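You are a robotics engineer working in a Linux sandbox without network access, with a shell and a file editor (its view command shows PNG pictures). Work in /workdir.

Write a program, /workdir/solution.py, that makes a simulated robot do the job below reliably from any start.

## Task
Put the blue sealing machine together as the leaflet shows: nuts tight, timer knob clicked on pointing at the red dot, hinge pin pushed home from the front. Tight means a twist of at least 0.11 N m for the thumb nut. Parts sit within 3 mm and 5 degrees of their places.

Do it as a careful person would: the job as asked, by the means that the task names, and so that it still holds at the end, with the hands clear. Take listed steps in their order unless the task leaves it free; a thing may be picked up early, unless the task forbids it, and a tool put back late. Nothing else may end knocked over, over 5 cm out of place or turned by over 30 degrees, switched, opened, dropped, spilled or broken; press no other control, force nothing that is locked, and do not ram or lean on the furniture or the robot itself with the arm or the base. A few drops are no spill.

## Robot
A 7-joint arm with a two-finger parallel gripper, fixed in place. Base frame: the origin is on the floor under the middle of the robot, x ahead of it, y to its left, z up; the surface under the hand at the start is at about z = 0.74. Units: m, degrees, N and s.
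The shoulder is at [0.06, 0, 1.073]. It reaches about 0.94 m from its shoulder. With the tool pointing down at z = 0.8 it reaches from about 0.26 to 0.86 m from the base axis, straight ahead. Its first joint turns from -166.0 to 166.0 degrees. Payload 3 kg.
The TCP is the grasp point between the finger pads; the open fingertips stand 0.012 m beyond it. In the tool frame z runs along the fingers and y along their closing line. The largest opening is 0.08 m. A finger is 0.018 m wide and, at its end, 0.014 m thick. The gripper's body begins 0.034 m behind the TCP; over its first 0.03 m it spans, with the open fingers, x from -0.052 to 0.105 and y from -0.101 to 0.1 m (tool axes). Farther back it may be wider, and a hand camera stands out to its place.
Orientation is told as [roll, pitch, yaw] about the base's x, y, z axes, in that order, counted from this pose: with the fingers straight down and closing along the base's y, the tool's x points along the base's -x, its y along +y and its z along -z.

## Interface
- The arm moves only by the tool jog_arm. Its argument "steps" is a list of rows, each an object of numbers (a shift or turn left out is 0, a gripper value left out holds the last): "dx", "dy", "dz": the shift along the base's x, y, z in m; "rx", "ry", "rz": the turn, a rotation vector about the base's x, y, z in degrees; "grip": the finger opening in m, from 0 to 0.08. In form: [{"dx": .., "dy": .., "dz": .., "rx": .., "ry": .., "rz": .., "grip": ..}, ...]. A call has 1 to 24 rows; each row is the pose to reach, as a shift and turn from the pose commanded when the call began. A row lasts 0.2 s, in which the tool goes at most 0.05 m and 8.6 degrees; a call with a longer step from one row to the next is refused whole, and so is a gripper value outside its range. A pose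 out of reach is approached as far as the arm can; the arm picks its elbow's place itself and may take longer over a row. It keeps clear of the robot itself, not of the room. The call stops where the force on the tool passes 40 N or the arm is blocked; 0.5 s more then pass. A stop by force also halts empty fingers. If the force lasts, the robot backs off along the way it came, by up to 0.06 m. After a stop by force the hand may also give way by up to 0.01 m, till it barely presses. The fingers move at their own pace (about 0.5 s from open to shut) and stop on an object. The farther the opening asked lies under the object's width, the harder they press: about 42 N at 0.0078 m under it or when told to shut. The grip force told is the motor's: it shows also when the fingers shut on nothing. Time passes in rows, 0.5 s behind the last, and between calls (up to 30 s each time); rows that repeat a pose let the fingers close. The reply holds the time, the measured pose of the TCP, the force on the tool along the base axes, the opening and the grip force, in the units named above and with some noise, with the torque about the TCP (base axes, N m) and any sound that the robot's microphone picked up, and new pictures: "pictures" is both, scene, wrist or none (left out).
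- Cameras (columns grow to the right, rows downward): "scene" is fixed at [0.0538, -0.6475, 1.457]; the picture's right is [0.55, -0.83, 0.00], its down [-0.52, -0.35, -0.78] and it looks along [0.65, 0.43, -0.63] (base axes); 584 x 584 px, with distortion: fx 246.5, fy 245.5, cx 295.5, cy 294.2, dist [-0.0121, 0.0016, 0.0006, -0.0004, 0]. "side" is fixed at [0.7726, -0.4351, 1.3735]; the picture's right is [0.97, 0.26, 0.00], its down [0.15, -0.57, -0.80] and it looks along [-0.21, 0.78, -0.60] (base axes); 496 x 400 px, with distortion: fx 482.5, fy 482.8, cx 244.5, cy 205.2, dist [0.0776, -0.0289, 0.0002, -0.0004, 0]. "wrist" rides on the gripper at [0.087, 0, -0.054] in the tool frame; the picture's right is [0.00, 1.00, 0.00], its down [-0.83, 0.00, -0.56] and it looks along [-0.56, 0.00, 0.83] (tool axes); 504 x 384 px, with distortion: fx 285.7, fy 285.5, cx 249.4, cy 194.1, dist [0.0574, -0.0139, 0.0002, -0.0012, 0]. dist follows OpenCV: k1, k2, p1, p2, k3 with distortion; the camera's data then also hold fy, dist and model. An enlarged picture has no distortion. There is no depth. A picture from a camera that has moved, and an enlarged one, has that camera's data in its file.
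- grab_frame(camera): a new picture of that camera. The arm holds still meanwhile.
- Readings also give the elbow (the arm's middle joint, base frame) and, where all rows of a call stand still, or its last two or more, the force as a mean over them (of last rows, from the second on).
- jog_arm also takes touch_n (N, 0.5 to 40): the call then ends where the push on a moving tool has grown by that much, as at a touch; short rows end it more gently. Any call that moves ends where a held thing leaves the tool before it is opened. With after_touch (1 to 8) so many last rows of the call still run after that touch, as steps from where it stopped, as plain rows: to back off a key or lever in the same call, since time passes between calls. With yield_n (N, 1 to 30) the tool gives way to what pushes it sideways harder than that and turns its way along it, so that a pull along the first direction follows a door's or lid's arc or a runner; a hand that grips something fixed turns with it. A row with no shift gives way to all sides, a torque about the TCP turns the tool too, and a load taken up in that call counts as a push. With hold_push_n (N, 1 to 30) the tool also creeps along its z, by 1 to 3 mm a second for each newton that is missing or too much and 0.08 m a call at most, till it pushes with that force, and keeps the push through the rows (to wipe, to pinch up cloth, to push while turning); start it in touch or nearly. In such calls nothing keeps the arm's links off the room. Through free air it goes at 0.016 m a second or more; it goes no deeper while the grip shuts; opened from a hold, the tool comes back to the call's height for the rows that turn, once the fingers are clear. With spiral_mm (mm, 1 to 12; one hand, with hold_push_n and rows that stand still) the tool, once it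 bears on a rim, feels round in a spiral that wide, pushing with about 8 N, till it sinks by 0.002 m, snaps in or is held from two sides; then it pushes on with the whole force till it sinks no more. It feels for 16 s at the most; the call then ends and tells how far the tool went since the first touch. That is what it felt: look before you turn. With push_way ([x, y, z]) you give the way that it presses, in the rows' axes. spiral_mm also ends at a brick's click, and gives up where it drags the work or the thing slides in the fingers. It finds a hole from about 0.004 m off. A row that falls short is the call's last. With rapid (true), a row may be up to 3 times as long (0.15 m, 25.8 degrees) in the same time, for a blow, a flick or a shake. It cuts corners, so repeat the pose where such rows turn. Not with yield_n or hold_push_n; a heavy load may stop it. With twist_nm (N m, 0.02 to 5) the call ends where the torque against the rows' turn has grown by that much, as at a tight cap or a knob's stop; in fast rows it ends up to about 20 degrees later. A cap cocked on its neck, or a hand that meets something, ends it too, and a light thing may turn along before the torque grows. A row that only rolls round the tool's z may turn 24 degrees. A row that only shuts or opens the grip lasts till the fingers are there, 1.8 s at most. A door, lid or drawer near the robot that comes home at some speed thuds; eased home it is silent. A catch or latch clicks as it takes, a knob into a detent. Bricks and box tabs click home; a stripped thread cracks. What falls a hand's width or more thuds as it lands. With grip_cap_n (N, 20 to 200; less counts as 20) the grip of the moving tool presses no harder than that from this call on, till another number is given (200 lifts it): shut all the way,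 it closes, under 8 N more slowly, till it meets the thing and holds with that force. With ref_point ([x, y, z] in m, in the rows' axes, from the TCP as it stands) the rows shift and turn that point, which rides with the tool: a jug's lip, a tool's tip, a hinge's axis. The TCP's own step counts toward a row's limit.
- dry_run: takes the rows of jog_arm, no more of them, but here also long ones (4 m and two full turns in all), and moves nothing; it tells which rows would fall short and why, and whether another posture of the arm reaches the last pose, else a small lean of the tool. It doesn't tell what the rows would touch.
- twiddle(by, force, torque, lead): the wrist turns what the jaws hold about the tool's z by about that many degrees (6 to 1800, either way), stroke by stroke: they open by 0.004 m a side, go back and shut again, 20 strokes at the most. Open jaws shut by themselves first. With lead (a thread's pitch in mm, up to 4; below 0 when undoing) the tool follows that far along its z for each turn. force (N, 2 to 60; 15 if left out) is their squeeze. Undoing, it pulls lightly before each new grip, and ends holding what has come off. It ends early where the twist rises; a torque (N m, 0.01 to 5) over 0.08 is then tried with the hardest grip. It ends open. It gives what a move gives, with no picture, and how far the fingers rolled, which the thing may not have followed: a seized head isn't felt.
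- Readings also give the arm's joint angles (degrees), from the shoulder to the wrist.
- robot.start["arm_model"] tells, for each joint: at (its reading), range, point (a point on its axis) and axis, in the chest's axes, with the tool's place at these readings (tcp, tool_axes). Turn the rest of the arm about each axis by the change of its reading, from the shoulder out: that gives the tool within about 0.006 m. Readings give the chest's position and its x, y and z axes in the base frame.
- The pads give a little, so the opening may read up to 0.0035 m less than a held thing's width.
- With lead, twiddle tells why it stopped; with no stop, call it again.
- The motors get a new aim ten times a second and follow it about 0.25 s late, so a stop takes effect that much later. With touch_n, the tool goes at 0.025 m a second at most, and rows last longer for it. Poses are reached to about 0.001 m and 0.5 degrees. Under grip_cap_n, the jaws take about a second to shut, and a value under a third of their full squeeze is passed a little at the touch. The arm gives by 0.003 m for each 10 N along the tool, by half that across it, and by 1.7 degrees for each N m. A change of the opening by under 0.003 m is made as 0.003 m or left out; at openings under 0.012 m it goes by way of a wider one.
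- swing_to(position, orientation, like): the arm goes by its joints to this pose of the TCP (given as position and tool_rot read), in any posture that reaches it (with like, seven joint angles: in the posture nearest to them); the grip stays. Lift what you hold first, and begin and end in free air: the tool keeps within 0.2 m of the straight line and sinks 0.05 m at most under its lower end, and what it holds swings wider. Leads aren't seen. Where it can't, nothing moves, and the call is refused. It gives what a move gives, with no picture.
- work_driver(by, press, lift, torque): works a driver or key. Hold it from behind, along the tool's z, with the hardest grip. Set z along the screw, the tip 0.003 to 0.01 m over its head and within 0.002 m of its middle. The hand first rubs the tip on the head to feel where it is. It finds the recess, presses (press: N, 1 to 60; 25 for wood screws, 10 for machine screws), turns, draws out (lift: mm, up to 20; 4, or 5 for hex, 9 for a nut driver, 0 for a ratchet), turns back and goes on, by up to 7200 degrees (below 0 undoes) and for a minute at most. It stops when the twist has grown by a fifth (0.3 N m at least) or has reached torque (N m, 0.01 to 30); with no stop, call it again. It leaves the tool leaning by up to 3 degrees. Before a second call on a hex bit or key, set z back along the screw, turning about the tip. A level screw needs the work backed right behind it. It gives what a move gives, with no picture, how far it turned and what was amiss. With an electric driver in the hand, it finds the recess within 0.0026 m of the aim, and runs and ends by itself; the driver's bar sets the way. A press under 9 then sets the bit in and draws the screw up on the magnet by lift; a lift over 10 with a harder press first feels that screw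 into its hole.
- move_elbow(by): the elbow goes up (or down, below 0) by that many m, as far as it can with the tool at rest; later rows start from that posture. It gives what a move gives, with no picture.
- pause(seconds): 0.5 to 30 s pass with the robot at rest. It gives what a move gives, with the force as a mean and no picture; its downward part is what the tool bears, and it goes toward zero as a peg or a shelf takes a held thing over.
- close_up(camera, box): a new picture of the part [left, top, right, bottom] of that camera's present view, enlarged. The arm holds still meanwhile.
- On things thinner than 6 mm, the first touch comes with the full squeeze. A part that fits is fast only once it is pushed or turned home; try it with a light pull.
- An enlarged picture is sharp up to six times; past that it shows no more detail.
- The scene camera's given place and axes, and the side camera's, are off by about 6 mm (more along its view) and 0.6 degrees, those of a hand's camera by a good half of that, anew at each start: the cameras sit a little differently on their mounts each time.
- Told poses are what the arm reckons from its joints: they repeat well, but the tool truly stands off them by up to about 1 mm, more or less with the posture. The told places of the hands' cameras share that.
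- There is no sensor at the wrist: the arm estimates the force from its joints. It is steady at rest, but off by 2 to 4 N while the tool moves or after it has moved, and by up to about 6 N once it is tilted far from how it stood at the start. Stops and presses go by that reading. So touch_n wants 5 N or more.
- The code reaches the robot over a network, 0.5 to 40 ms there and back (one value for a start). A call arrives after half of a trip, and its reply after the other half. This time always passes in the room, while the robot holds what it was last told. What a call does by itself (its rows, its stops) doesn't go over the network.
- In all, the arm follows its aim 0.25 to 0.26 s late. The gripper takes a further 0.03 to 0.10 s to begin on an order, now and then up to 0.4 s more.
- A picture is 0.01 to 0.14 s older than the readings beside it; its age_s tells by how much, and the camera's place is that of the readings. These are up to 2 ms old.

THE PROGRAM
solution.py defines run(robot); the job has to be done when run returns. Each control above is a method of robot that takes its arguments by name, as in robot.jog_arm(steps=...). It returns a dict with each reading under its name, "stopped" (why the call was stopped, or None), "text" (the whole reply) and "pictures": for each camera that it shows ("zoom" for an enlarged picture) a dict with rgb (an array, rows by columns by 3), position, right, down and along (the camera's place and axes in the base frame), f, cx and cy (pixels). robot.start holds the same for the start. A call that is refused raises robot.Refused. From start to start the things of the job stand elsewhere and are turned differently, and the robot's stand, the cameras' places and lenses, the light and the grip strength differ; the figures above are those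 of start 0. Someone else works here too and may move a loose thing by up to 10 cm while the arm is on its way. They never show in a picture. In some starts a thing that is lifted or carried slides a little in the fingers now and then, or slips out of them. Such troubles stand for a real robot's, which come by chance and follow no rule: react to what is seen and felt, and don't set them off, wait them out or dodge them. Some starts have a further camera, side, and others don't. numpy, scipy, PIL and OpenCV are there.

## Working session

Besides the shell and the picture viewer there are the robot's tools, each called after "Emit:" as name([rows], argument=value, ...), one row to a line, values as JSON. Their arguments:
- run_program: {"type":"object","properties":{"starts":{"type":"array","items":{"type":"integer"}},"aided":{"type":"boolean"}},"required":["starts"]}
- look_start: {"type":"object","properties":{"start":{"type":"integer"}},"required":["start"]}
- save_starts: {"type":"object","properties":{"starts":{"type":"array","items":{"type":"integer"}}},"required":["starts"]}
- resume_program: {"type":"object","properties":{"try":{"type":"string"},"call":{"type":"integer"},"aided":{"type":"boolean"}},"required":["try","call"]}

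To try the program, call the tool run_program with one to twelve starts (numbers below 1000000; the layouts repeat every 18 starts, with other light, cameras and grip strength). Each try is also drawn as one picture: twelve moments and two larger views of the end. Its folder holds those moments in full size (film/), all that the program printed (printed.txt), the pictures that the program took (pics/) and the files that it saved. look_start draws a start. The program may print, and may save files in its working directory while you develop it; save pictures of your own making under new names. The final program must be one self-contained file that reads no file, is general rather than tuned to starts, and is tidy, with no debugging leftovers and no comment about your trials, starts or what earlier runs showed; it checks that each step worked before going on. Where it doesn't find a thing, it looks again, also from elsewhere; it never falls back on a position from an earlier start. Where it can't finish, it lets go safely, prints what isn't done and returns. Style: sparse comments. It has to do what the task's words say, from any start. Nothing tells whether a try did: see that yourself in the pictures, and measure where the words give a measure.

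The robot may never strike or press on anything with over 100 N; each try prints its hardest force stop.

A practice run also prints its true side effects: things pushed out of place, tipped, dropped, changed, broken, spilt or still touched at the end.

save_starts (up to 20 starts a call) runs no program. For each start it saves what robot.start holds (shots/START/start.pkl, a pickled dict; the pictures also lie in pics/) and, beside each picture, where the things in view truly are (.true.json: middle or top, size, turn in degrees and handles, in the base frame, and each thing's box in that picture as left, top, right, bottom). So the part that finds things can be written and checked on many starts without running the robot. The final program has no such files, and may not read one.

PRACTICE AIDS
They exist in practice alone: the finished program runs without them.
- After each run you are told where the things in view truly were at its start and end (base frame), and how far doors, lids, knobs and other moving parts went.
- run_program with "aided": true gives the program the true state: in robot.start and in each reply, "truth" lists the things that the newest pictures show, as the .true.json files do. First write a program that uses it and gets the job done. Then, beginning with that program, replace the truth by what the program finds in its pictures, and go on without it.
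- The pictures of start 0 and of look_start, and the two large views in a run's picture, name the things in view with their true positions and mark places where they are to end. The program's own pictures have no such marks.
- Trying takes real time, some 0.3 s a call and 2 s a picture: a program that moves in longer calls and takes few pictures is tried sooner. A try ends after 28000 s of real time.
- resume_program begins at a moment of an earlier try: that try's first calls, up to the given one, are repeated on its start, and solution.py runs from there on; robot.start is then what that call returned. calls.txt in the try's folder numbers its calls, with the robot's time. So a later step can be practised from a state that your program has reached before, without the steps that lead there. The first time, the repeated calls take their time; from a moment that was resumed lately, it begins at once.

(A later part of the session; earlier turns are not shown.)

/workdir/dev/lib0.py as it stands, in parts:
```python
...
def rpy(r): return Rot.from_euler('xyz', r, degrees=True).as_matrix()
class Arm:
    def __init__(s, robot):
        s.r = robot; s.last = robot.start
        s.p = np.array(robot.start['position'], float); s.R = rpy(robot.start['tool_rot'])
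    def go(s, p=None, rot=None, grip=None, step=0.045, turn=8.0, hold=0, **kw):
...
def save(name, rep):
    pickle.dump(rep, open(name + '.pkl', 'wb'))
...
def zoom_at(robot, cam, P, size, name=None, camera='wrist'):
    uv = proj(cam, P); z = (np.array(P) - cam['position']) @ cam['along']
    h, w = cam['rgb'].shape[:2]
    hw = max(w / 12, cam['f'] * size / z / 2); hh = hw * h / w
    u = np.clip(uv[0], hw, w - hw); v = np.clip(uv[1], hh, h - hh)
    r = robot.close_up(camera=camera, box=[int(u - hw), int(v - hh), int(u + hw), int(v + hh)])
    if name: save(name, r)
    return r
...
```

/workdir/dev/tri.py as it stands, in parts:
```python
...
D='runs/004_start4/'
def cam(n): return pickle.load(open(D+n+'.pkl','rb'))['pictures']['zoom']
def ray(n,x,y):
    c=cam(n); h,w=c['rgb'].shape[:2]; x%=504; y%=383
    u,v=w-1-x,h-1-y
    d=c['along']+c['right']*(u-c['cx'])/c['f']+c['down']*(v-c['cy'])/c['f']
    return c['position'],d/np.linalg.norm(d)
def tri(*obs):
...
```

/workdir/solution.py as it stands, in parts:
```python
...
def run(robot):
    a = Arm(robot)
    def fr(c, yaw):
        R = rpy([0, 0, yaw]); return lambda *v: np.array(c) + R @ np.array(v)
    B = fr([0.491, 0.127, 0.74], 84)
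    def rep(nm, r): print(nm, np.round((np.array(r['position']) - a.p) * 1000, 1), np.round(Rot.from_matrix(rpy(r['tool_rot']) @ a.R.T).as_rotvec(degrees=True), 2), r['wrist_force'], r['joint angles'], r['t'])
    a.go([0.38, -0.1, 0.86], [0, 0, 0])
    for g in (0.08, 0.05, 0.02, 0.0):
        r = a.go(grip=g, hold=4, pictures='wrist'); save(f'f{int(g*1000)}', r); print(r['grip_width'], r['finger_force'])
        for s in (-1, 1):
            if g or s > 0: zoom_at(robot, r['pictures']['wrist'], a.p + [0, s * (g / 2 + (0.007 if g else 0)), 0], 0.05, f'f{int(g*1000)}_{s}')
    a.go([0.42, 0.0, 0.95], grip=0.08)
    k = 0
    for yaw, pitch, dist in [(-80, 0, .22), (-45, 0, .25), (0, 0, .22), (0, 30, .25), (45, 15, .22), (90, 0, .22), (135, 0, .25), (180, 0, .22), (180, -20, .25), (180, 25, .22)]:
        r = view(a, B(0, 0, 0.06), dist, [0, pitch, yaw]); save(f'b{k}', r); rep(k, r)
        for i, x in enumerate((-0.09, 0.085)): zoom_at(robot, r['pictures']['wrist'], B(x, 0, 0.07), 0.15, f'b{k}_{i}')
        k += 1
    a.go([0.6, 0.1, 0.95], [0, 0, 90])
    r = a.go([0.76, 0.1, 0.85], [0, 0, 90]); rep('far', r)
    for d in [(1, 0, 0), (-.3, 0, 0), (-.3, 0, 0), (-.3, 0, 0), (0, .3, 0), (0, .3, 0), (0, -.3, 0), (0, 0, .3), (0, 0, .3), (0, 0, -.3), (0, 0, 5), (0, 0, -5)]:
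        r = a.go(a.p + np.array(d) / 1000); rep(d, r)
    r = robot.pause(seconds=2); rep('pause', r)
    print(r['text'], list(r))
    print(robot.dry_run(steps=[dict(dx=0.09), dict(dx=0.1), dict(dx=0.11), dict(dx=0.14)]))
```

View /workdir/pics/m.png

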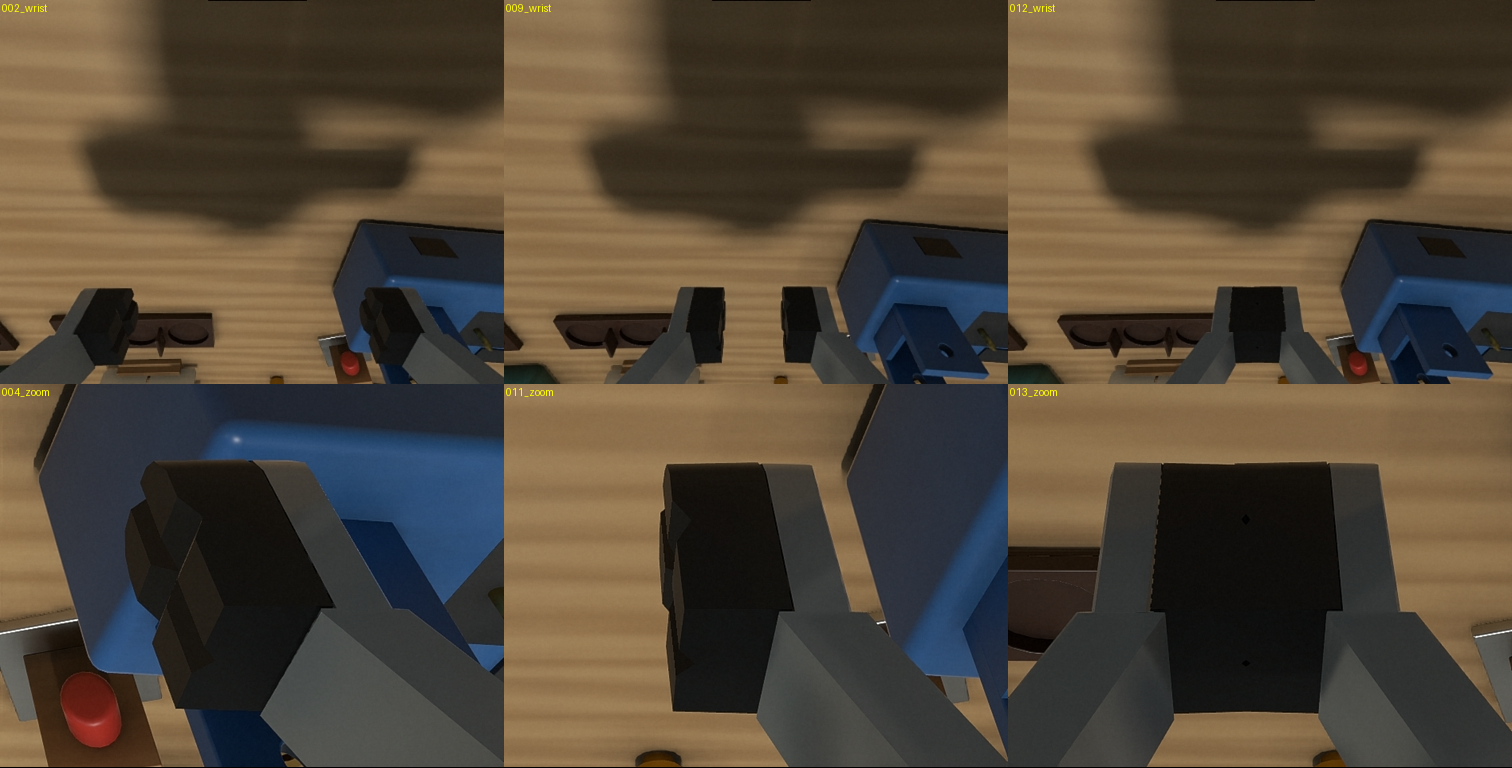

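```bash
mkdir -p /workdir/src && cd /workdir && cat > src/a_geom.py <<'EOF'
"""Assembles the blue sealing machine. Lengths are in mm and angles in degrees throughout."""
import cv2
import numpy as np
from scipy.spatial.transform import Rotation


# ---------------------------------------------------------------- poses

def pose(x=0.0, y=0.0, z=0.0, yaw=0.0, pitch=0.0, roll=0.0):
    T = np.eye(4)
    T[:3, :3] = Rotation.from_euler("xyz", [roll, pitch, yaw], degrees=True).as_matrix()
    T[:3, 3] = x, y, z
    return T


def nudge(six):
    T = np.eye(4)
    T[:3, :3] = cv2.Rodrigues(np.radians(np.asarray(six[3:], float)))[0]
    T[:3, 3] = six[:3]
    return T


def inv(T):
    return np.linalg.inv(T)


def apply(T, points):
    return np.asarray(points, float) @ T[:3, :3].T + T[:3, 3]


def unit(v):
    v = np.asarray(v, float)
    return v / (np.linalg.norm(v, axis=-1, keepdims=True) + 1e-12)


def wrap(angle):
    return (angle + 180.0) % 360.0 - 180.0


def yaw_of(T):
    return float(np.degrees(np.arctan2(T[1, 0] - T[0, 1], T[0, 0] + T[1, 1])))


def tilt_of(T):
    return float(np.degrees(np.arccos(np.clip(T[2, 2], -1, 1))))


def turn_between(A, B):
    return Rotation.from_matrix(B[:3, :3] @ A[:3, :3].T).as_rotvec(degrees=True)


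def gap(A, B):
    return float(np.linalg.norm(A[:3, 3] - B[:3, 3])), float(np.linalg.norm(turn_between(A, B)))


def raised(T, height):
    return pose(z=height) @ T


# ---------------------------------------------------------------- shapes

class Shape:
    """Edge samples to look for, and convex solids that hide them."""

    def __init__(self, step=2.5):
        self.step = step
        self.points, self.tangents, self.radii = np.zeros((0, 3)), np.zeros((0, 3)), np.zeros(0)
        self.solids = []

    def _add(self, points, tangents, radii):
        self.points = np.vstack([self.points, points])
        self.tangents = np.vstack([self.tangents, unit(np.broadcast_to(tangents, points.shape))])
        self.radii = np.r_[self.radii, np.broadcast_to(radii, len(points))]

    def line(self, a, b, radius=0.0, step=None):
        """A sharp edge or, with a radius, both outlines of a rod or rounded edge."""
        a, b = np.array(a, float), np.array(b, float)
        n = max(2, int(np.linalg.norm(b - a) / (step or self.step) + 0.437))
        points = a + np.outer((np.arange(n) + 0.5) / n, b - a)
        for r in {radius, -radius} if radius == 0 else (radius, -radius):
            self._add(points, b - a, r)
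        return self

    def outline(self, x0, x1, y0, y1, z, radius=0.0):
        r = radius
        corners = [(x0 + r, y0 + r), (x1 - r, y0 + r), (x1 - r, y1 - r), (x0 + r, y1 - r)]
        for a, b in zip(corners, corners[1:] + corners[:1]):
            self.line((*a, z - r), (*b, z - r), r)
        return self

    def circle(self, centre, radius, axis=2, n=20):
        u, v = np.eye(3)[(axis + 1) % 3], np.eye(3)[(axis + 2) % 3]
        t = np.arange(n)[:, None] * 2 * np.pi / n
        self._add(centre + radius * (np.cos(t) * u + np.sin(t) * v), np.cos(t) * v - np.sin(t) * u, 0.0)
        return self

    def block(self, x0, x1, y0, y1, z0, z1, radius=0.0):
        low = np.array([x0, min(y0, y1), z0]) + radius
        high = np.array([x1, max(y0, y1), z1]) - radius
        normals = np.vstack([np.eye(3), -np.eye(3)])
        if radius:
            t = np.arange(16) * np.pi / 8
            fan = np.c_[np.cos(t), np.sin(t), 0 * t]
            normals = np.vstack([np.roll(fan, k, axis=1) for k in range(3)])
        self.solids.append((normals, np.maximum(normals * low, normals * high).sum(1) + radius))
        return self

    def box(self, x0, x1, y0, y1, z0, z1, posts=False):
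        self.block(x0, x1, y0, y1, z0, z1).outline(x0, x1, y0, y1, z1)
        for x in (x0, x1) if posts else ():
            self.line((x, y0, z0), (x, y0, z1)).line((x, y1, z0), (x, y1, z1))
        return self

    def rod(self, start, length, radius, axis=2, step=1.2):
        w, u, v = (np.eye(3)[(axis + k) % 3] for k in range(3))
        t = np.arange(16)[:, None] * np.pi / 8
        normals = np.vstack([np.cos(t) * u + np.sin(t) * v, w, -w])
        self.solids.append((normals, normals @ start + np.r_[np.full(16, radius * 0.98), length, 0]))
        return self.line(start, start + w * length, radius, step)

    def hides(self, T, eye, points, margin):
        back = inv(T)
        eye, points = apply(back, eye), apply(back, points)
        hidden = np.zeros(len(points), bool)
        for normals, offsets in self.solids:
            room = offsets + margin - normals @ eye
            rate = (points - eye) @ normals.T
            t = room / np.where(np.abs(rate) < 1e-9, 1e-9, rate)
            enter = np.where(rate <= -1e-9, t, 0).max(1).clip(0, None)
            leave = np.where(rate > -1e-9, t, 1).min(1).clip(None, 1)
            hidden |= enter < leave
        return hidden


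def finger_shape(opening):
    shape = Shape()
    for side in (-1, 1):
        inner = side * opening / 2
        shape.block(-9.5, 9.5, inner, inner + side * 14, -12, 9)
        shape.block(-11, 11, inner + side * 8, inner + side * 21, 6, 20)
        shape.block(-12, 12, inner + side * 10, inner + side * 30, 18, 50)
    return shape
EOF
cat > src/c_view.py <<'EOF'


# ---------------------------------------------------------------- pictures and edge fitting

class View:
    """One picture. `mount` is the shared, learnt correction to the camera's told pose."""

    def __init__(self, picture, mount=None, hand=None, opening=None):
        self.rgb = np.asarray(picture["rgb"])
        self.height, self.width = self.rgb.shape[:2]
        self.focal = np.array([picture["f"], picture.get("fy") or picture["f"]], float)
        self.centre = np.array([picture["cx"], picture["cy"]], float)
        self.dist = np.zeros(5) if picture.get("dist") is None else np.array(picture["dist"], float)
        self.told = np.eye(4)
        axes = np.column_stack([picture["right"], picture["down"], picture["along"]])
        self.told[:3, :3] = Rotation.from_matrix(axes).as_matrix()
        self.told[:3, 3] = np.array(picture["position"]) * 1000
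        self.mount = np.zeros(6) if mount is None else mount
        self.hand = hand
        self.fingers = [] if hand is None else [(finger_shape(opening), hand)]
        self.tone = np.log(cv2.GaussianBlur(self.rgb.astype(np.float32), (0, 0), 0.7) + 20)

    @property
    def pose(self):
        return self.told @ nudge(self.mount)

    def project(self, points):
        local = apply(inv(self.pose), points)
        depth = np.maximum(local[..., 2], 1.0)
        x, y = (local[..., 0] / depth).clip(-2, 2), (local[..., 1] / depth).clip(-2, 2)
        k1, k2, p1, p2, k3 = self.dist
        r2 = np.minimum(x * x + y * y, 3.0)
        gain = 1 + r2 * (k1 + r2 * (k2 + r2 * k3))
        u = x * gain + 2 * p1 * x * y + p2 * (r2 + 2 * x * x)
        v = y * gain + p1 * (r2 + 2 * y * y) + 2 * p2 * x * y
        return np.stack([u, v], -1) * self.focal + self.centre

    def inside(self, pixels, border=3):
        return ((pixels >= border) & (pixels <= [self.width - 1 - border, self.height - 1 - border])).all(-1)

    def read(self, image, pixels):
        pixels = np.asarray(pixels, np.float32)
        grid = pixels.reshape(len(pixels), -1, 2)
        values = cv2.remap(image, grid, None, cv2.INTER_LINEAR, borderMode=cv2.BORDER_REPLICATE)
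        return values.reshape(pixels.shape[:-1] + image.shape[2:])

    def shows(self, points, others=(), margin=1.0):
        eye = self.pose[:3, 3]
        seen = self.inside(self.project(points))
        for shape, T in self.fingers + list(others):
            seen[seen] = ~shape.hides(T, eye, points[seen], margin)
        return seen

    def edges_of(self, shape, T, others=()):
        """Visible samples in the shape's frame, with their pixels, normals and pixels per mm."""
        eye = self.pose[:3, 3]
        sight = shape.points - apply(inv(T), eye)
        aside = np.cross(shape.tangents, unit(sight))
        local = shape.points + unit(aside) * shape.radii[:, None]
        points = apply(T, local)
        seen = self.shows(points, others) & (np.linalg.norm(aside, axis=1) > 0.2)
        seen[seen] = ~shape.hides(T, eye, points[seen], -0.12)
        pixels = self.project(points[seen])
        along = unit(self.project(apply(T, local[seen] + 0.1 * shape.tangents[seen])) - pixels)
        scale = self.focal[0] / np.linalg.norm(sight[seen], axis=1)
        return local[seen], pixels, along[:, ::-1] * [1, -1], scale

    def match(self, shape, T, reach, others=()):
        """For each visible sample, the likeliest picture edge within `reach` mm."""
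        local, pixels, normals, scale = self.edges_of(shape, T, others)
        if not len(local):
            return local, pixels, normals, scale, scale
        span = np.clip(reach * scale, 2.0, 40.0)
        steps = np.arange(-np.ceil(span.max()) - 1.5, np.ceil(span.max()) + 2, 0.5)
        line = pixels[:, None] + steps[:, None] * normals[:, None]
        aside = normals[:, None, ::-1] * [1, -1]
        profile = sum(self.read(self.tone, line + k * aside) for k in (-1.3, 0, 1.3)) / 3
        light = np.exp(profile)
        slope = np.linalg.norm(light[:, 2:] - light[:, :-2], axis=2)
        contrast = np.linalg.norm(profile[:, 3:-1] - profile[:, 1:-3], axis=2)
        left, mid, right = slope[:, :-2], slope[:, 1:-1], slope[:, 2:]
        offsets = steps[2:-2] + 0.25 * (right - left) / np.maximum(2 * mid - left - right, 1e-6)
        peak = (mid > left) & (mid >= right) & (np.abs(steps[2:-2]) <= span[:, None])
        merit = peak * contrast / (contrast + 0.15) * np.exp(-(steps[2:-2] / span[:, None]) ** 2)
        best = np.arange(len(local)), merit.argmax(1)
        weight = peak[best] * np.clip((contrast[best] - 0.025) / 0.06, 0, 1)
        return local, pixels + (offsets[best] * peak[best])[:, None] * normals, normals, scale, weight


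def adjust(sights, sigma, reaches):
    """Robust least squares over edge matches.

    sights(x) lists (view, shape, pose, others) for parameters x; sigma is the prior on each parameter.
    Returns x, the share of visible samples that lie on an edge, and their number.
    """
    sigma = np.asarray(sigma, float)
    x = np.zeros(len(sigma))

    def misses(x):
        return np.concatenate([((view.project(apply(T, m[0])) - m[1]) * m[2]).sum(1)
                               for (view, _, T, _), m in zip(sights(x), matches)])

    for reach in reaches:
        matches = [view.match(shape, T, reach, others) for view, shape, T, others in sights(x)]
        scale, weight = (np.concatenate([m[k] for m in matches]) for k in (3, 4))
        if len(weight) < 8:
            return x, 0.0, 0
        start, base = x.copy(), misses(x)
        J = np.column_stack([(misses(x + 0.01 * e) - base) / 0.01 for e in np.eye(len(x))])
        for shrink in (1.0, 0.7, 0.5, 0.35, 0.25):
            miss = base + J @ (x - start)
            w = weight / (1 + (miss / np.maximum(0.5, 0.6 * shrink * reach * scale)) ** 2) ** 2 / 4
            x = x - np.linalg.solve(J.T * w @ J + np.diag(sigma ** -2), J.T * w @ miss + x / sigma ** 2)
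    good = (np.abs(misses(x)) < np.maximum(0.9, 0.35 * scale)) & (weight > 0.3)
    return x, float(good.mean()), int(good.sum())
EOF
cat > dev/shapefit.py <<'EOF'
import pickle, sys
for f in ('a_geom','c_view'): exec(open(f'/workdir/src/{f}.py').read())
def loadview(fn, mount):
    r=pickle.load(open(fn,'rb')); p=r['pictures'].get('zoom') or r['pictures']['wrist']
    if 'position' not in r: r=pickle.load(open(fn.rsplit('_',1)[0]+'.pkl','rb'))
    ro=r['tool_rot']; H=pose(*(np.array(r['position'])*1000),ro[2],ro[1],ro[0])
    v=View(p,mount,H,r['grip_width']*1000); v.c0=v.centre.copy(); v.told0=v.told.copy(); v.zoom='zoom' in r['pictures'] or p.get('dist') is None; return v
def draw(v,items,sc=1):
    im=cv2.resize(v.rgb[:,:,::-1].copy(),None,fx=sc,fy=sc,interpolation=cv2.INTER_CUBIC)
    for it in items:
        _,px,_,_=v.edges_of(*it)
        for p in px:
            q=(p+0.5)*sc-0.5; im[int(round(q[1])),int(round(q[0]))]=(0,255,0)
    return im
def mont(ims,cols,fn):
    h=max(i.shape[0] for i in ims); w=max(i.shape[1] for i in ims)
    W=np.zeros((h*((len(ims)+cols-1)//cols),w*cols,3),np.uint8)
    for k,i in enumerate(ims): W[k//cols*h:k//cols*h+i.shape[0],k%cols*w:k%cols*w+i.shape[1]]=i
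    cv2.imwrite(fn,W)
def shapefit(groups, build, par, mount, reaches=(3,2,1,.6,.5), fk=0.3, quiet=False):
    """par: name -> (value, sigma). build(d) -> list of (shape,T). groups: lists of views that share an arm pose."""
    par=dict(par)
    for i,s in enumerate([3,3,5,.4,.4,.4]): par.setdefault(f'm{i}',(mount[i],s))
    for n in ('du','dv','zu','zv'): par.setdefault(n,(0,1e-3))
    for g in range(len(groups)):
        for i in range(6): par[f'_g{g}_{i}']=(0,fk if i<3 else fk/6)
    names=list(par); x0=np.array([par[n][0] for n in names],float); sg=np.array([par[n][1] for n in names],float); x=x0.copy()
    views=[v for g in groups for v in g]
    def setup(x):
        d=dict(zip(names,x)); mount[:]=[d[f'm{i}'] for i in range(6)]
        for gi,g in enumerate(groups):
            for v in g:
                v.centre=v.c0+([d['zu'],d['zv']] if v.zoom else [d['du'],d['dv']])
                v.told=v.hand@nudge([d[f'_g{gi}_{i}'] for i in range(6)])@inv(v.hand)@v.told0
        return build(d)
    def loc(v,s,T):
        return s.points+unit(np.cross(s.tangents,unit(s.points-apply(inv(T),v.pose[:3,3]))))*s.radii[:,None]
    for reach in reaches:
        items=setup(x); M=[]
        for v in views:
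            for k,(s,T) in enumerate(items):
                m=v.match(s,T,reach,[it for j,it in enumerate(items) if j!=k])
                if not len(m[0]): continue
                L=loc(v,s,T); idx=np.array([np.abs(L-q).sum(1).argmin() for q in m[0]])
                M.append((v,k,idx,m))
        def res(x):
            items=setup(x)
            return np.concatenate([((v.project(apply(items[k][1],loc(v,*items[k])[idx]))-m[1])*m[2]).sum(1) for v,k,idx,m in M])
        sc=np.concatenate([m[3][3] for m in M]); wt=np.concatenate([m[3][4] for m in M])
        b=res(x); J=np.column_stack([(res(x+1e-4*e)-b)/1e-4 for e in np.eye(len(x))]); xs=x.copy()
        for sh in (1,.7,.5,.35,.25):
            r=b+J@(x-xs); w=wt/(1+(r/np.maximum(.5,.6*sh*reach*sc))**2)**2/1
            H=J.T*w@J+np.diag(sg**-2.); x=x-np.linalg.solve(H,J.T*w@r+(x-x0)/sg**2)
        r=res(x)
    print('median px',np.median(np.abs(r[wt>.5])).round(3),'inl',((np.abs(r)<1)&(wt>.3)).mean().round(2))
    sd=np.sqrt(np.diag(np.linalg.inv(H)))
    if not quiet: print(', '.join(f'{n}={a:.2f}({s:.2f})' for n,a,s,g in zip(names,x,sd,sg) if n[0]!='_' and g>0.002))
    return dict(zip(names,x)), setup(x)
EOF
cat > dev/fitbase.py <<'EOF'
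exec(open('/workdir/dev/shapefit.py').read())
from types import SimpleNamespace as NS
mount=np.zeros(6); D='runs/005_start3/'
groups=[[loadview(D+f'b{k}{s}.pkl',mount) for s in ('','_0','_1')] for k in range(10)]
# frame: origin at bed centre on the bed's top
def build(d):
    d=NS(**d); s=Shape(4)
    s.block(d.bx0,d.bx1,-d.by,d.by,-58,d.bz,d.br).outline(d.bx0,d.bx1,-d.by,d.by,d.bz,d.br)
    s.outline(-d.bedx,d.bedx,-d.bedy,d.bedy,0)
    for y in (-1,1):
        s.box(d.sx0,d.sx1,y*d.sy0,y*d.sy1,-1,d.sz)
        s.box(d.cx0,d.cx1,y*d.cy0,y*d.cy1,0,d.cz,True)
        for yy in (d.cy0,d.cy1): s.circle((d.hx,y*yy,d.hz),d.hr,1)
        for x in (d.st0,d.st1): s.rod((x,y*d.sty,2),10,d.str)
    for x in (d.p0,d.p1): s.rod((x,d.py,1),7,d.pr); s.circle((x,d.py,d.pz),d.ptr,n=8)
    s.box(d.w0,d.w1,-d.cy0,d.cy0,0,d.wz); s.box(d.v0,d.v1,-d.cy0,d.cy0,0,d.vz)
    s.circle((d.dx,d.dy,d.dz),d.dr); s.rod((d.kx,d.ky,0),6,d.kr).circle((d.kx,d.ky,d.kz),d.ktr,n=12)
    return [(s,pose(d.X,d.Y,d.Z,d.yaw))]
geo=dict(bx0=-169,bx1=131,by=41.5,bz=-0.3,br=3,bedx=104,bedy=19.3,sx0=-80,sx1=80,sy0=20.5,sy1=37.3,sz=1,cx0=-161.5,cx1=-127.5,cy0=14.7,cy1=20.3,cz=39,hx=-144.5,hz=28,hr=3.6,st0=-55,st1=55,sty=25.3,str=2.5,p0=-95,p1=95,py=0,pr=2,pz=13.8,ptr=.8,w0=-130.5,w1=-126,wz=17.7,v0=-161,v1=-156,vz=17,dx=96,dy=-29,dz=0,dr=2.3,kx=110.7,ky=-29,kr=3,kz=10,ktr=1.7)
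T=pose(491,127,798.3,84)@pose(19,-1.3)
base=dict(X=(T[0,3],5),Y=(T[1,3],5),Z=(798.3,2),yaw=(84,1))
d,it=shapefit(groups,lambda d:build({**geo,**d}),base,mount,(6,4,2),fk=0.01)
base={k:(d[k],v[1]) for k,v in base.items()}
d,it=shapefit(groups,build,{**{k:(v,1.5) for k,v in geo.items()},**base,**{n:(0,1) for n in ('du','dv','zu','zv')}},mount,(2,1.5,1,.6,.5))
for g in range(10): print(np.round([d[f'_g{g}_{i}'] for i in range(6)],2))
mont([draw(groups[g][i],it,1.5) for g,i in [(1,1),(1,2),(6,1),(6,2)]],2,'pics/m.png')
EOF
time python3 dev/fitbase.py
```

```text
median px 0.581 inl 0.69
X=490.95(0.01), Y=145.86(0.01), Z=799.85(0.04), yaw=84.09(0.03), m0=-0.21(0.08), m1=-0.38(0.06), m2=0.41(0.04), m3=0.41(0.01), m4=0.15(0.02), m5=-0.07(0.03)Traceback (most recent call last):
  File "/workdir/dev/fitbase.py", line 24, in <module>
    d,it=shapefit(groups,build,{**{k:(v,1.5) for k,v in geo.items()},**base,**{n:(0,1) for n in ('du','dv','zu','zv')}},mount,(2,1.5,1,.6,.5))
         ~~~~~~~~^^^^^^^^^^^^^^^^^^^^^^^^^^^^^^^^^^^^^^^^^^^^^^^^^^^^^^^^^^^^^^^^^^^^^^^^^^^^^^^^^^^^^^^^^^^^^^^^^^^^^^^^^^^^^^^^^^^^^^^^^^^^^
  File "<string>", line 54, in shapefit
  File "<string>", line 48, in res
IndexError: index 1046 is out of bounds for axis 0 with size 1046

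real	0m9.611s
user	0m10.620s
sys	0m0.160s
```

View /workdir/pics/m.png

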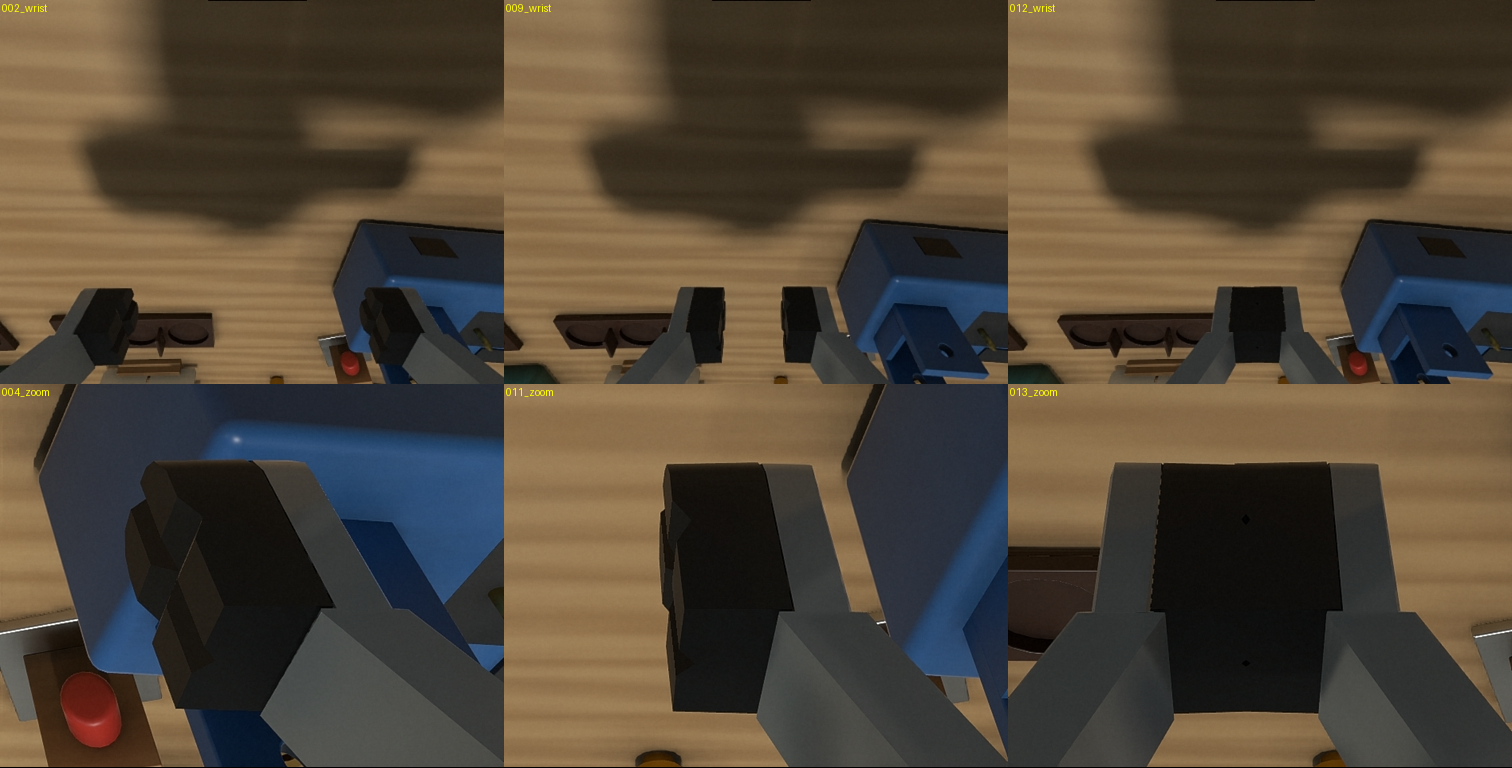

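```bash
cd /workdir && rm pics/m.png; sed -i 's/^        r=res(x)$/        r=b+J@(x-xs)/' dev/shapefit.py && time python3 dev/fitbase.py
```

```text
median px 0.58 inl 0.7
X=490.95(0.01), Y=145.86(0.01), Z=799.85(0.04), yaw=84.09(0.03), m0=-0.21(0.08), m1=-0.38(0.06), m2=0.41(0.04), m3=0.41(0.01), m4=0.15(0.02), m5=-0.07(0.03)
median px 0.2 inl 0.91
bx0=-169.76(0.45), bx1=129.54(0.34), by=42.40(0.12), bz=0.13(0.17), br=4.64(0.31), bedx=103.72(0.27), bedy=19.43(0.05), sx0=-79.92(0.22), sx1=80.12(0.22), sy0=20.34(0.06), sy1=37.59(0.10), sz=0.41(0.04), cx0=-161.28(0.42), cx1=-127.89(0.34), cy0=14.66(0.04), cy1=20.50(0.06), cz=38.83(0.12), hx=-144.65(0.38), hz=28.08(0.10), hr=3.65(0.04), st0=-54.70(0.15), st1=55.00(0.15), sty=25.44(0.07), str=2.52(0.01), p0=-94.66(0.25), p1=94.82(0.25), py=-0.02(0.02), pr=2.00(0.02), pz=13.90(0.08), ptr=0.77(0.03), w0=-131.27(0.35), w1=-127.54(0.34), wz=17.26(0.09), v0=-161.69(0.43), v1=-154.79(0.42), vz=17.18(0.15), dx=96.32(0.26), dy=-28.93(0.08), dz=0.05(0.07), dr=2.19(0.02), kx=110.74(0.30), ky=-28.94(0.08), kr=2.94(0.03), kz=10.28(0.08), ktr=1.76(0.03), X=491.03(0.11), Y=145.90(0.12), Z=799.51(0.43), yaw=83.87(0.08), du=-0.39(0.09), dv=-0.24(0.13), zu=-0.32(0.23), zv=0.21(0.33), m0=-0.09(0.21), m1=-0.99(0.25), m2=0.44(0.72), m3=0.27(0.03), m4=0.09(0.04), m5=0.11(0.07)
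[ 0.33 -0.13 -0.25  0.04  0.05 -0.04]
[ 0.08  0.13 -0.17  0.09  0.04 -0.06]
[ 0.05 -0.01  0.17  0.07 -0.06 -0.09]
[-0.04  0.24 -0.12  0.02 -0.04  0.03]
[-0.09  0.21  0.07  0.05 -0.04 -0.01]
[-0.17 -0.16  0.38 -0.04 -0.05  0.  ]
[-0.12 -0.11  0.06 -0.07 -0.01  0.05]
[ 0.03  0.02 -0.22 -0.04  0.04  0.04]
[-0.08 -0.03 -0.2  -0.03  0.04  0.07]
[ 0.01 -0.16  0.27 -0.09  0.02  0.01]
real	0m9.612s
user	0m10.788s
sys	0m0.104s
```

View /workdir/pics/m.png

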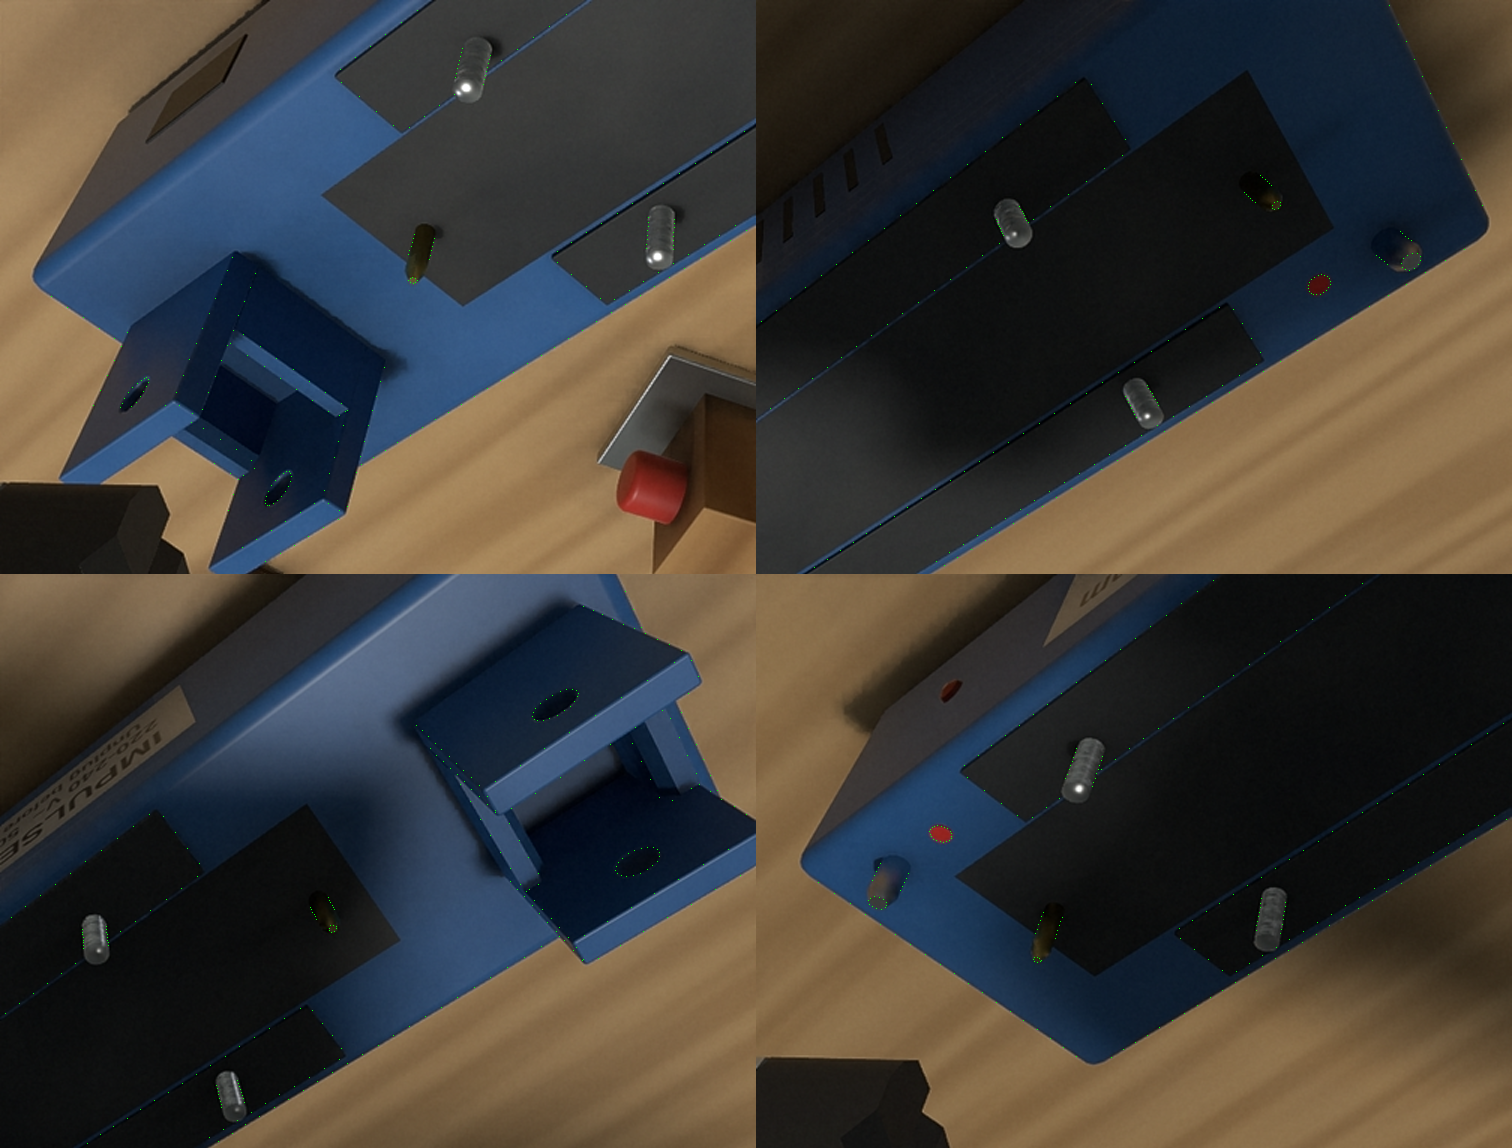

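```bash
cd /workdir && cat dev/lib0.py > solution.py; cat >> solution.py <<'EOF'
def run(robot):
    a = Arm(robot)
    def fr(c, yaw):
        R = rpy([0, 0, yaw]); return lambda *v: np.array(c) + R @ np.array(v)
    def rep(nm, r): print(nm, r['position'], np.round((np.array(r['position']) - a.p) * 1000, 1), r['tool_rot'], r['wrist_force'], r['torque'], r['grip_width'], r['finger_force'], r['t'])
    def shots(P, dist, rot, targets, nm):
        r = view(a, P, dist, rot); save(nm, r)
        for i, (Q, s) in enumerate(targets): zoom_at(robot, r['pictures']['wrist'], Q, s, f'{nm}_{i}')
        a.p = np.array(r['position']); a.R = rpy(r['tool_rot'])
    S = fr([0.64, 0.475, 0.74], -14)
    T = [(S(x, y, 0.014), 0.15) for x in (-0.06, 0.06) for y in (-0.05, 0.05)]
    for k, rot in enumerate([[0, -20, -30], [0, 20, -14], [0, 0, 76], [0, 0, 130]]):
        shots(S(0, 0, 0.014), 0.24, rot, T, f'rest{k}')
    a.go([0.68, 0.3, 1.0], [0, 0, 60])
    A = fr([0.753, 0.168, 0.74], -111)
    T = [(A(-0.11, 0, 0.015), 0.13), (A(0.11, 0, 0.015), 0.13)]
    for k, rot in enumerate([[0, 0, 69], [0, 20, -21], [0, -25, -21], [0, -10, -70]]):
        shots(A(0, 0, 0.015), 0.28, rot, T, f'arm{k}')
    P = [0.615, 0.004, 0.767]
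    for k, rot in enumerate([[0, -20, -72], [0, 30, 18], [0, -20, 108], [0, 0, 170]]):
        shots(P, 0.24, rot, [(P, 0.1), ([0.687, -0.069, 0.747], 0.04)], f'pin{k}')
    a.go([0.7, -0.03, 0.95], [0, 0, 0])
    P = [0.891, -0.029, 0.748]
    for k, rot in enumerate([[0, -30, 0], [0, 0, 0], rpy([0,-25,0])@rpy([0, 0, 60])]):
        shots(P, 0.17, rot, [(P, 0.04)], f'knob{k}')
    a.go([0.6, 0.1, 0.95], [0, 0, 84], grip=0)
    B = fr([0.49103, 0.1459, 0.798], 83.87)
    rep('above', a.go(B(0, 0, 0.02)))
    r = a.go(B(0, 0, 0.006), step=0.001, touch_n=5); rep('touch', r); print(r['text'])
    rep('pause', robot.pause(seconds=1))
    for i in range(4): rep('down', a.go(a.p + [0, 0, -0.001]))
    rep('pause', robot.pause(seconds=2))
    for i in range(8): rep('up', a.go(a.p + [0, 0, 0.001]))
    a.go(B(0, 0, 0.08)); r = a.go(B(-0.145, 0, 0.08), grip=0.06); a.p = np.array(r['position']); a.R = rpy(r['tool_rot'])
    a.go(B(-0.145, 0, 0.025), [0, 0, 83.9])
    rep('grip', a.go(grip=0))
    for i in range(6): rep('drag', a.go(a.p + [-0.002, 0, 0], step=0.002))
    for i in range(4): rep('drag', a.go(a.p + [-0.015, 0, 0], step=0.004))
    rep('open', a.go(grip=0.08)); a.go(a.p + [0, 0, 0.15], pictures='wrist')
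    print('x' * 1500)
EOF
```

```text
(no output)
```

Emit:
run_program(starts=[3], aided=true)

```text
start 3: the program ran to its end; ended at 85 s after 85 calls; force stops 0; side effects: none; picture: runs/006_start3/film.png
truly, at the start (base frame, m): sealer base middle [0.491, 0.127, 0.788], turned 84.0 degrees; insulating bar middle [0.652, 0.52, 0.754], turned -14.0 degrees; heating wire middle [0.629, 0.431, 0.753], turned -14.0 degrees; wire cover middle [0.64, 0.475, 0.756], turned -14.0 degrees; clamp plate middle [0.663, 0.561, 0.753], turned -14.0 degrees; clamp plate middle [0.619, 0.392, 0.753], turned -14.0 degrees; pressing arm middle [0.753, 0.168, 0.755], turned -111.0 degrees; hinge pin middle [0.615, 0.004, 0.767], turned -72.0 degrees; thumb nut middle [0.654, 0.08, 0.747], turned 65.0 degrees; thumb nut middle [0.687, -0.069, 0.747], turned 78.0 degrees; thumb nut middle [0.737, -0.012, 0.747], turned 21.0 degrees; thumb nut middle [0.855, -0.072, 0.747], turned 123.0 degrees; timer knob middle [0.891, -0.029, 0.748], turned -171.0 degrees; parts rest middle [0.641, 0.476, 0.746], turned -104.0 degrees
truly, at the end (base frame, m): sealer base middle [0.453, 0.124, 0.788], turned 70.0 degrees; insulating bar middle [0.652, 0.52, 0.754], turned -14.0 degrees; heating wire middle [0.629, 0.431, 0.753], turned -14.0 degrees; wire cover middle [0.64, 0.475, 0.756], turned -14.0 degrees; clamp plate middle [0.663, 0.561, 0.753], turned -14.0 degrees; clamp plate middle [0.619, 0.392, 0.753], turned -14.0 degrees; pressing arm middle [0.753, 0.168, 0.755], turned -111.0 degrees; hinge pin middle [0.615, 0.004, 0.767], turned -72.0 degrees; thumb nut middle [0.654, 0.08, 0.747], turned 65.0 degrees; thumb nut middle [0.687, -0.069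, 0.747], turned 78.0 degrees; thumb nut middle [0.737, -0.012, 0.747], turned 21.0 degrees; thumb nut middle [0.855, -0.072, 0.747], turned 123.0 degrees; timer knob middle [0.891, -0.029, 0.748], turned -171.0 degrees; pin block middle [0.616, 0.004, 0.761], turned -72.0 degrees; tartlet insert middle [0.575, -0.216, 0.751], turned -91.0 degrees; short divider middle [0.65, -0.216, 0.759], turned -90.0 degrees
7, -0.7, 1.4] [-0.2, 0.2, -0.34] 0.0413 39.7 73.9
drag [0.4694, 0.0013, 0.8237] [ 1.9 -0.4  0.7] [0.0, 0.1, 82.6] [8.8, -0.7, 2.5] [-0.09, 0.2, -0.52] 0.0413 40.2 74.9
drag [0.4685, 0.0016, 0.8237] [ 3.  -0.1  0.7] [-0.1, 0.1, 82.5] [9.5, -0.8, 1.7] [-0.08, -0.01, -0.62] 0.0413 39.7 75.8
drag [0.4663, 0.0015, 0.8238] [ 2.8 -0.2  0.8] [-0.2, 0.2, 82.2] [9.7, -0.9, 1.8] [0.18, -0.11, -0.76] 0.0413 40.4 76.8
drag [0.4528, 0.0016, 0.8244] [ 4.3 -0.1  1.4] [-0.7, 0.1, 81.7] [12.5, 0.9, 1.7] [-0.04, -0.27, -1.12] 0.042 39.8 78.1
drag [0.4374, 0.0014, 0.8243] [ 3.9 -0.3  1.3] [-0.5, 0.1, 81.5] [10.3, 2.4, 0.6] [-0.15, -0.19, -1.26] 0.043 39.6 79.5
drag [0.422, 0.0017, 0.824] [ 3.5 -0.   1. ] [-0.3, 0.1, 81.3] [11.9, 0.3, 2.4] [0.02, 0.12, -1.33] 0.0441 40.2 80.8
drag [0.4074, 0.002, 0.824] [3.9 0.3 1. ] [-0.3, 0.1, 82.0] [10.7, 4.8, 2.4] [-0.21, -0.18, -0.89] 0.0451 40.1 82.2
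open [0.4068, 0.0011, 0.8236] [ 3.3 -0.6  0.6] [0.2, 0.2, 81.2] [-1.0, 0.5, 2.2] [0.04, -0.17, 0.06] 0.0801 0.0 84.0
xxxxxxxxxxxxxxxxxxxxxxxxxxxxxxxxxxxxxxxxxxxxxxxxxxxxxxxxxxxxxxxxxxxxxxxxxxxxxxxxxxxxxxxxxxxxxxxxxxxxxxxxxxxxxxxxxxxxxxxxxxxxxxxxxxxxxxxxxxxxxxxxxxxxxxxxxxxxxxxxxxxxxxxxxxxxxxxxxxxxxxxxxxxxxxxxxxxxxxxxxxxxxxxxxxxxxxxxxxxxxxxxxxxxxxxxxxxxxxxxxxxxxxxxxxxxxxxxxxxxxxxxxxxxxxxxxxxxxxxxxxxxxxxxxxxxxxxxxxxxxxxxxxxxxxxxxxxxxxxxxxxxxxxxxxxxxxxxxxxxxxxxxxxxxxxxxxxxxxxxxxxxxxxxxxxxxxxxxxxxxxxxxxxxxxxxxxxxxxxxxxxxxxxxxxxxxxxxxxxxxxxxxxxxxxxxxxxxxxxxxxxxxxxxxxxxxxxxxxxxxxxxxxxxxxxxxxxxxxxxxxxxxxxxxxxxxxxxxxxxxxxxxxxxxxxxxxxxxxxxxxxxxxxxxxxxxxxxxxxxxxxxxxxxxxxxxxxxxxxxxxxxxxxxxxxxxxxxxxxxxxxxxxxxxxxxxxxxxxxxxxxxxxxxxxxxxxxxxxxxxxxxxxxxxxxxxxxxxxxxxxxxxxxxxxxxxxxxxxxxxxxxxxxxxxxxxxxxxxxxxxxxxxxxxxxxxxxxxxxxxxxxxxxxxxxxxxxxxxxxxxxxxxxxxxxxxxxxxxxxxxxxxxxxxxxxxxxxxxxxxxxxxxxxxxxxxxxxxxxxxxxxxxxxxxxxxxxxxxxxxxxxxxxxxxxxxxxxxxxxxxxxxxxxxxxxxxxxxxxxxxxxxxxxxxxxxxxxxxxxxxxxxxxxxxxxxxxxxxxxxxxxxxxxxxxxxxxxxxxxxxxxxxxxxxxxxxxxxxxxxxxxxxxxxxxxxxxxxxxxxxxxxxxxxxxxxxxxxxxxxxxxxxxxxxxxxxxxxxxxxxxxxxxxxxxxxxxxxxxxxxxxxxxxxxxxxxxxxxxxxxxxxxxxxxxxxxxxxxxxxxxxxxxxxxxxxxxxxxxxxxxxxxxxxxxxxxxxxxxxxxxxxxxxxxxxxxxxxxxxxxxxxxxxxxxxxxxxxxxxxxxxxxxxxxxxxxxxxxxxxxxxxxxxxxxxxxxxxxxxxxxxxxxxxxxxxxxxxxxxxxxxxxxxxxxxxxxxxxxxxxxxxxxxxxxxxxxxxxxxxxxxxxxxxxxxxxxxxxxxxxxxxxxxxxxxxxxxxxxxxxxxxxxxxxxxxxxxxxxxxxxxxxxxxxxxxxxxxxxxxxxxxxxxxxxxxxxxxxxxxxxxxxxxxxxxxxxxxxxxxxxxxxxxxxxxxxxxxxxxxxxxxxxxxxxxxxxxxxxxxxxxxxxxxxxxxxxxxxxxxxxxxxxxxxxxxxxxxxxxxxxxxxxxxxxxxxxxxxxxxxxxxxxxxxxxxxxxxxxxxxxxxxxxxxxxxxxxxxxxxxxxxxxxxxxxxxxxxxxx
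```

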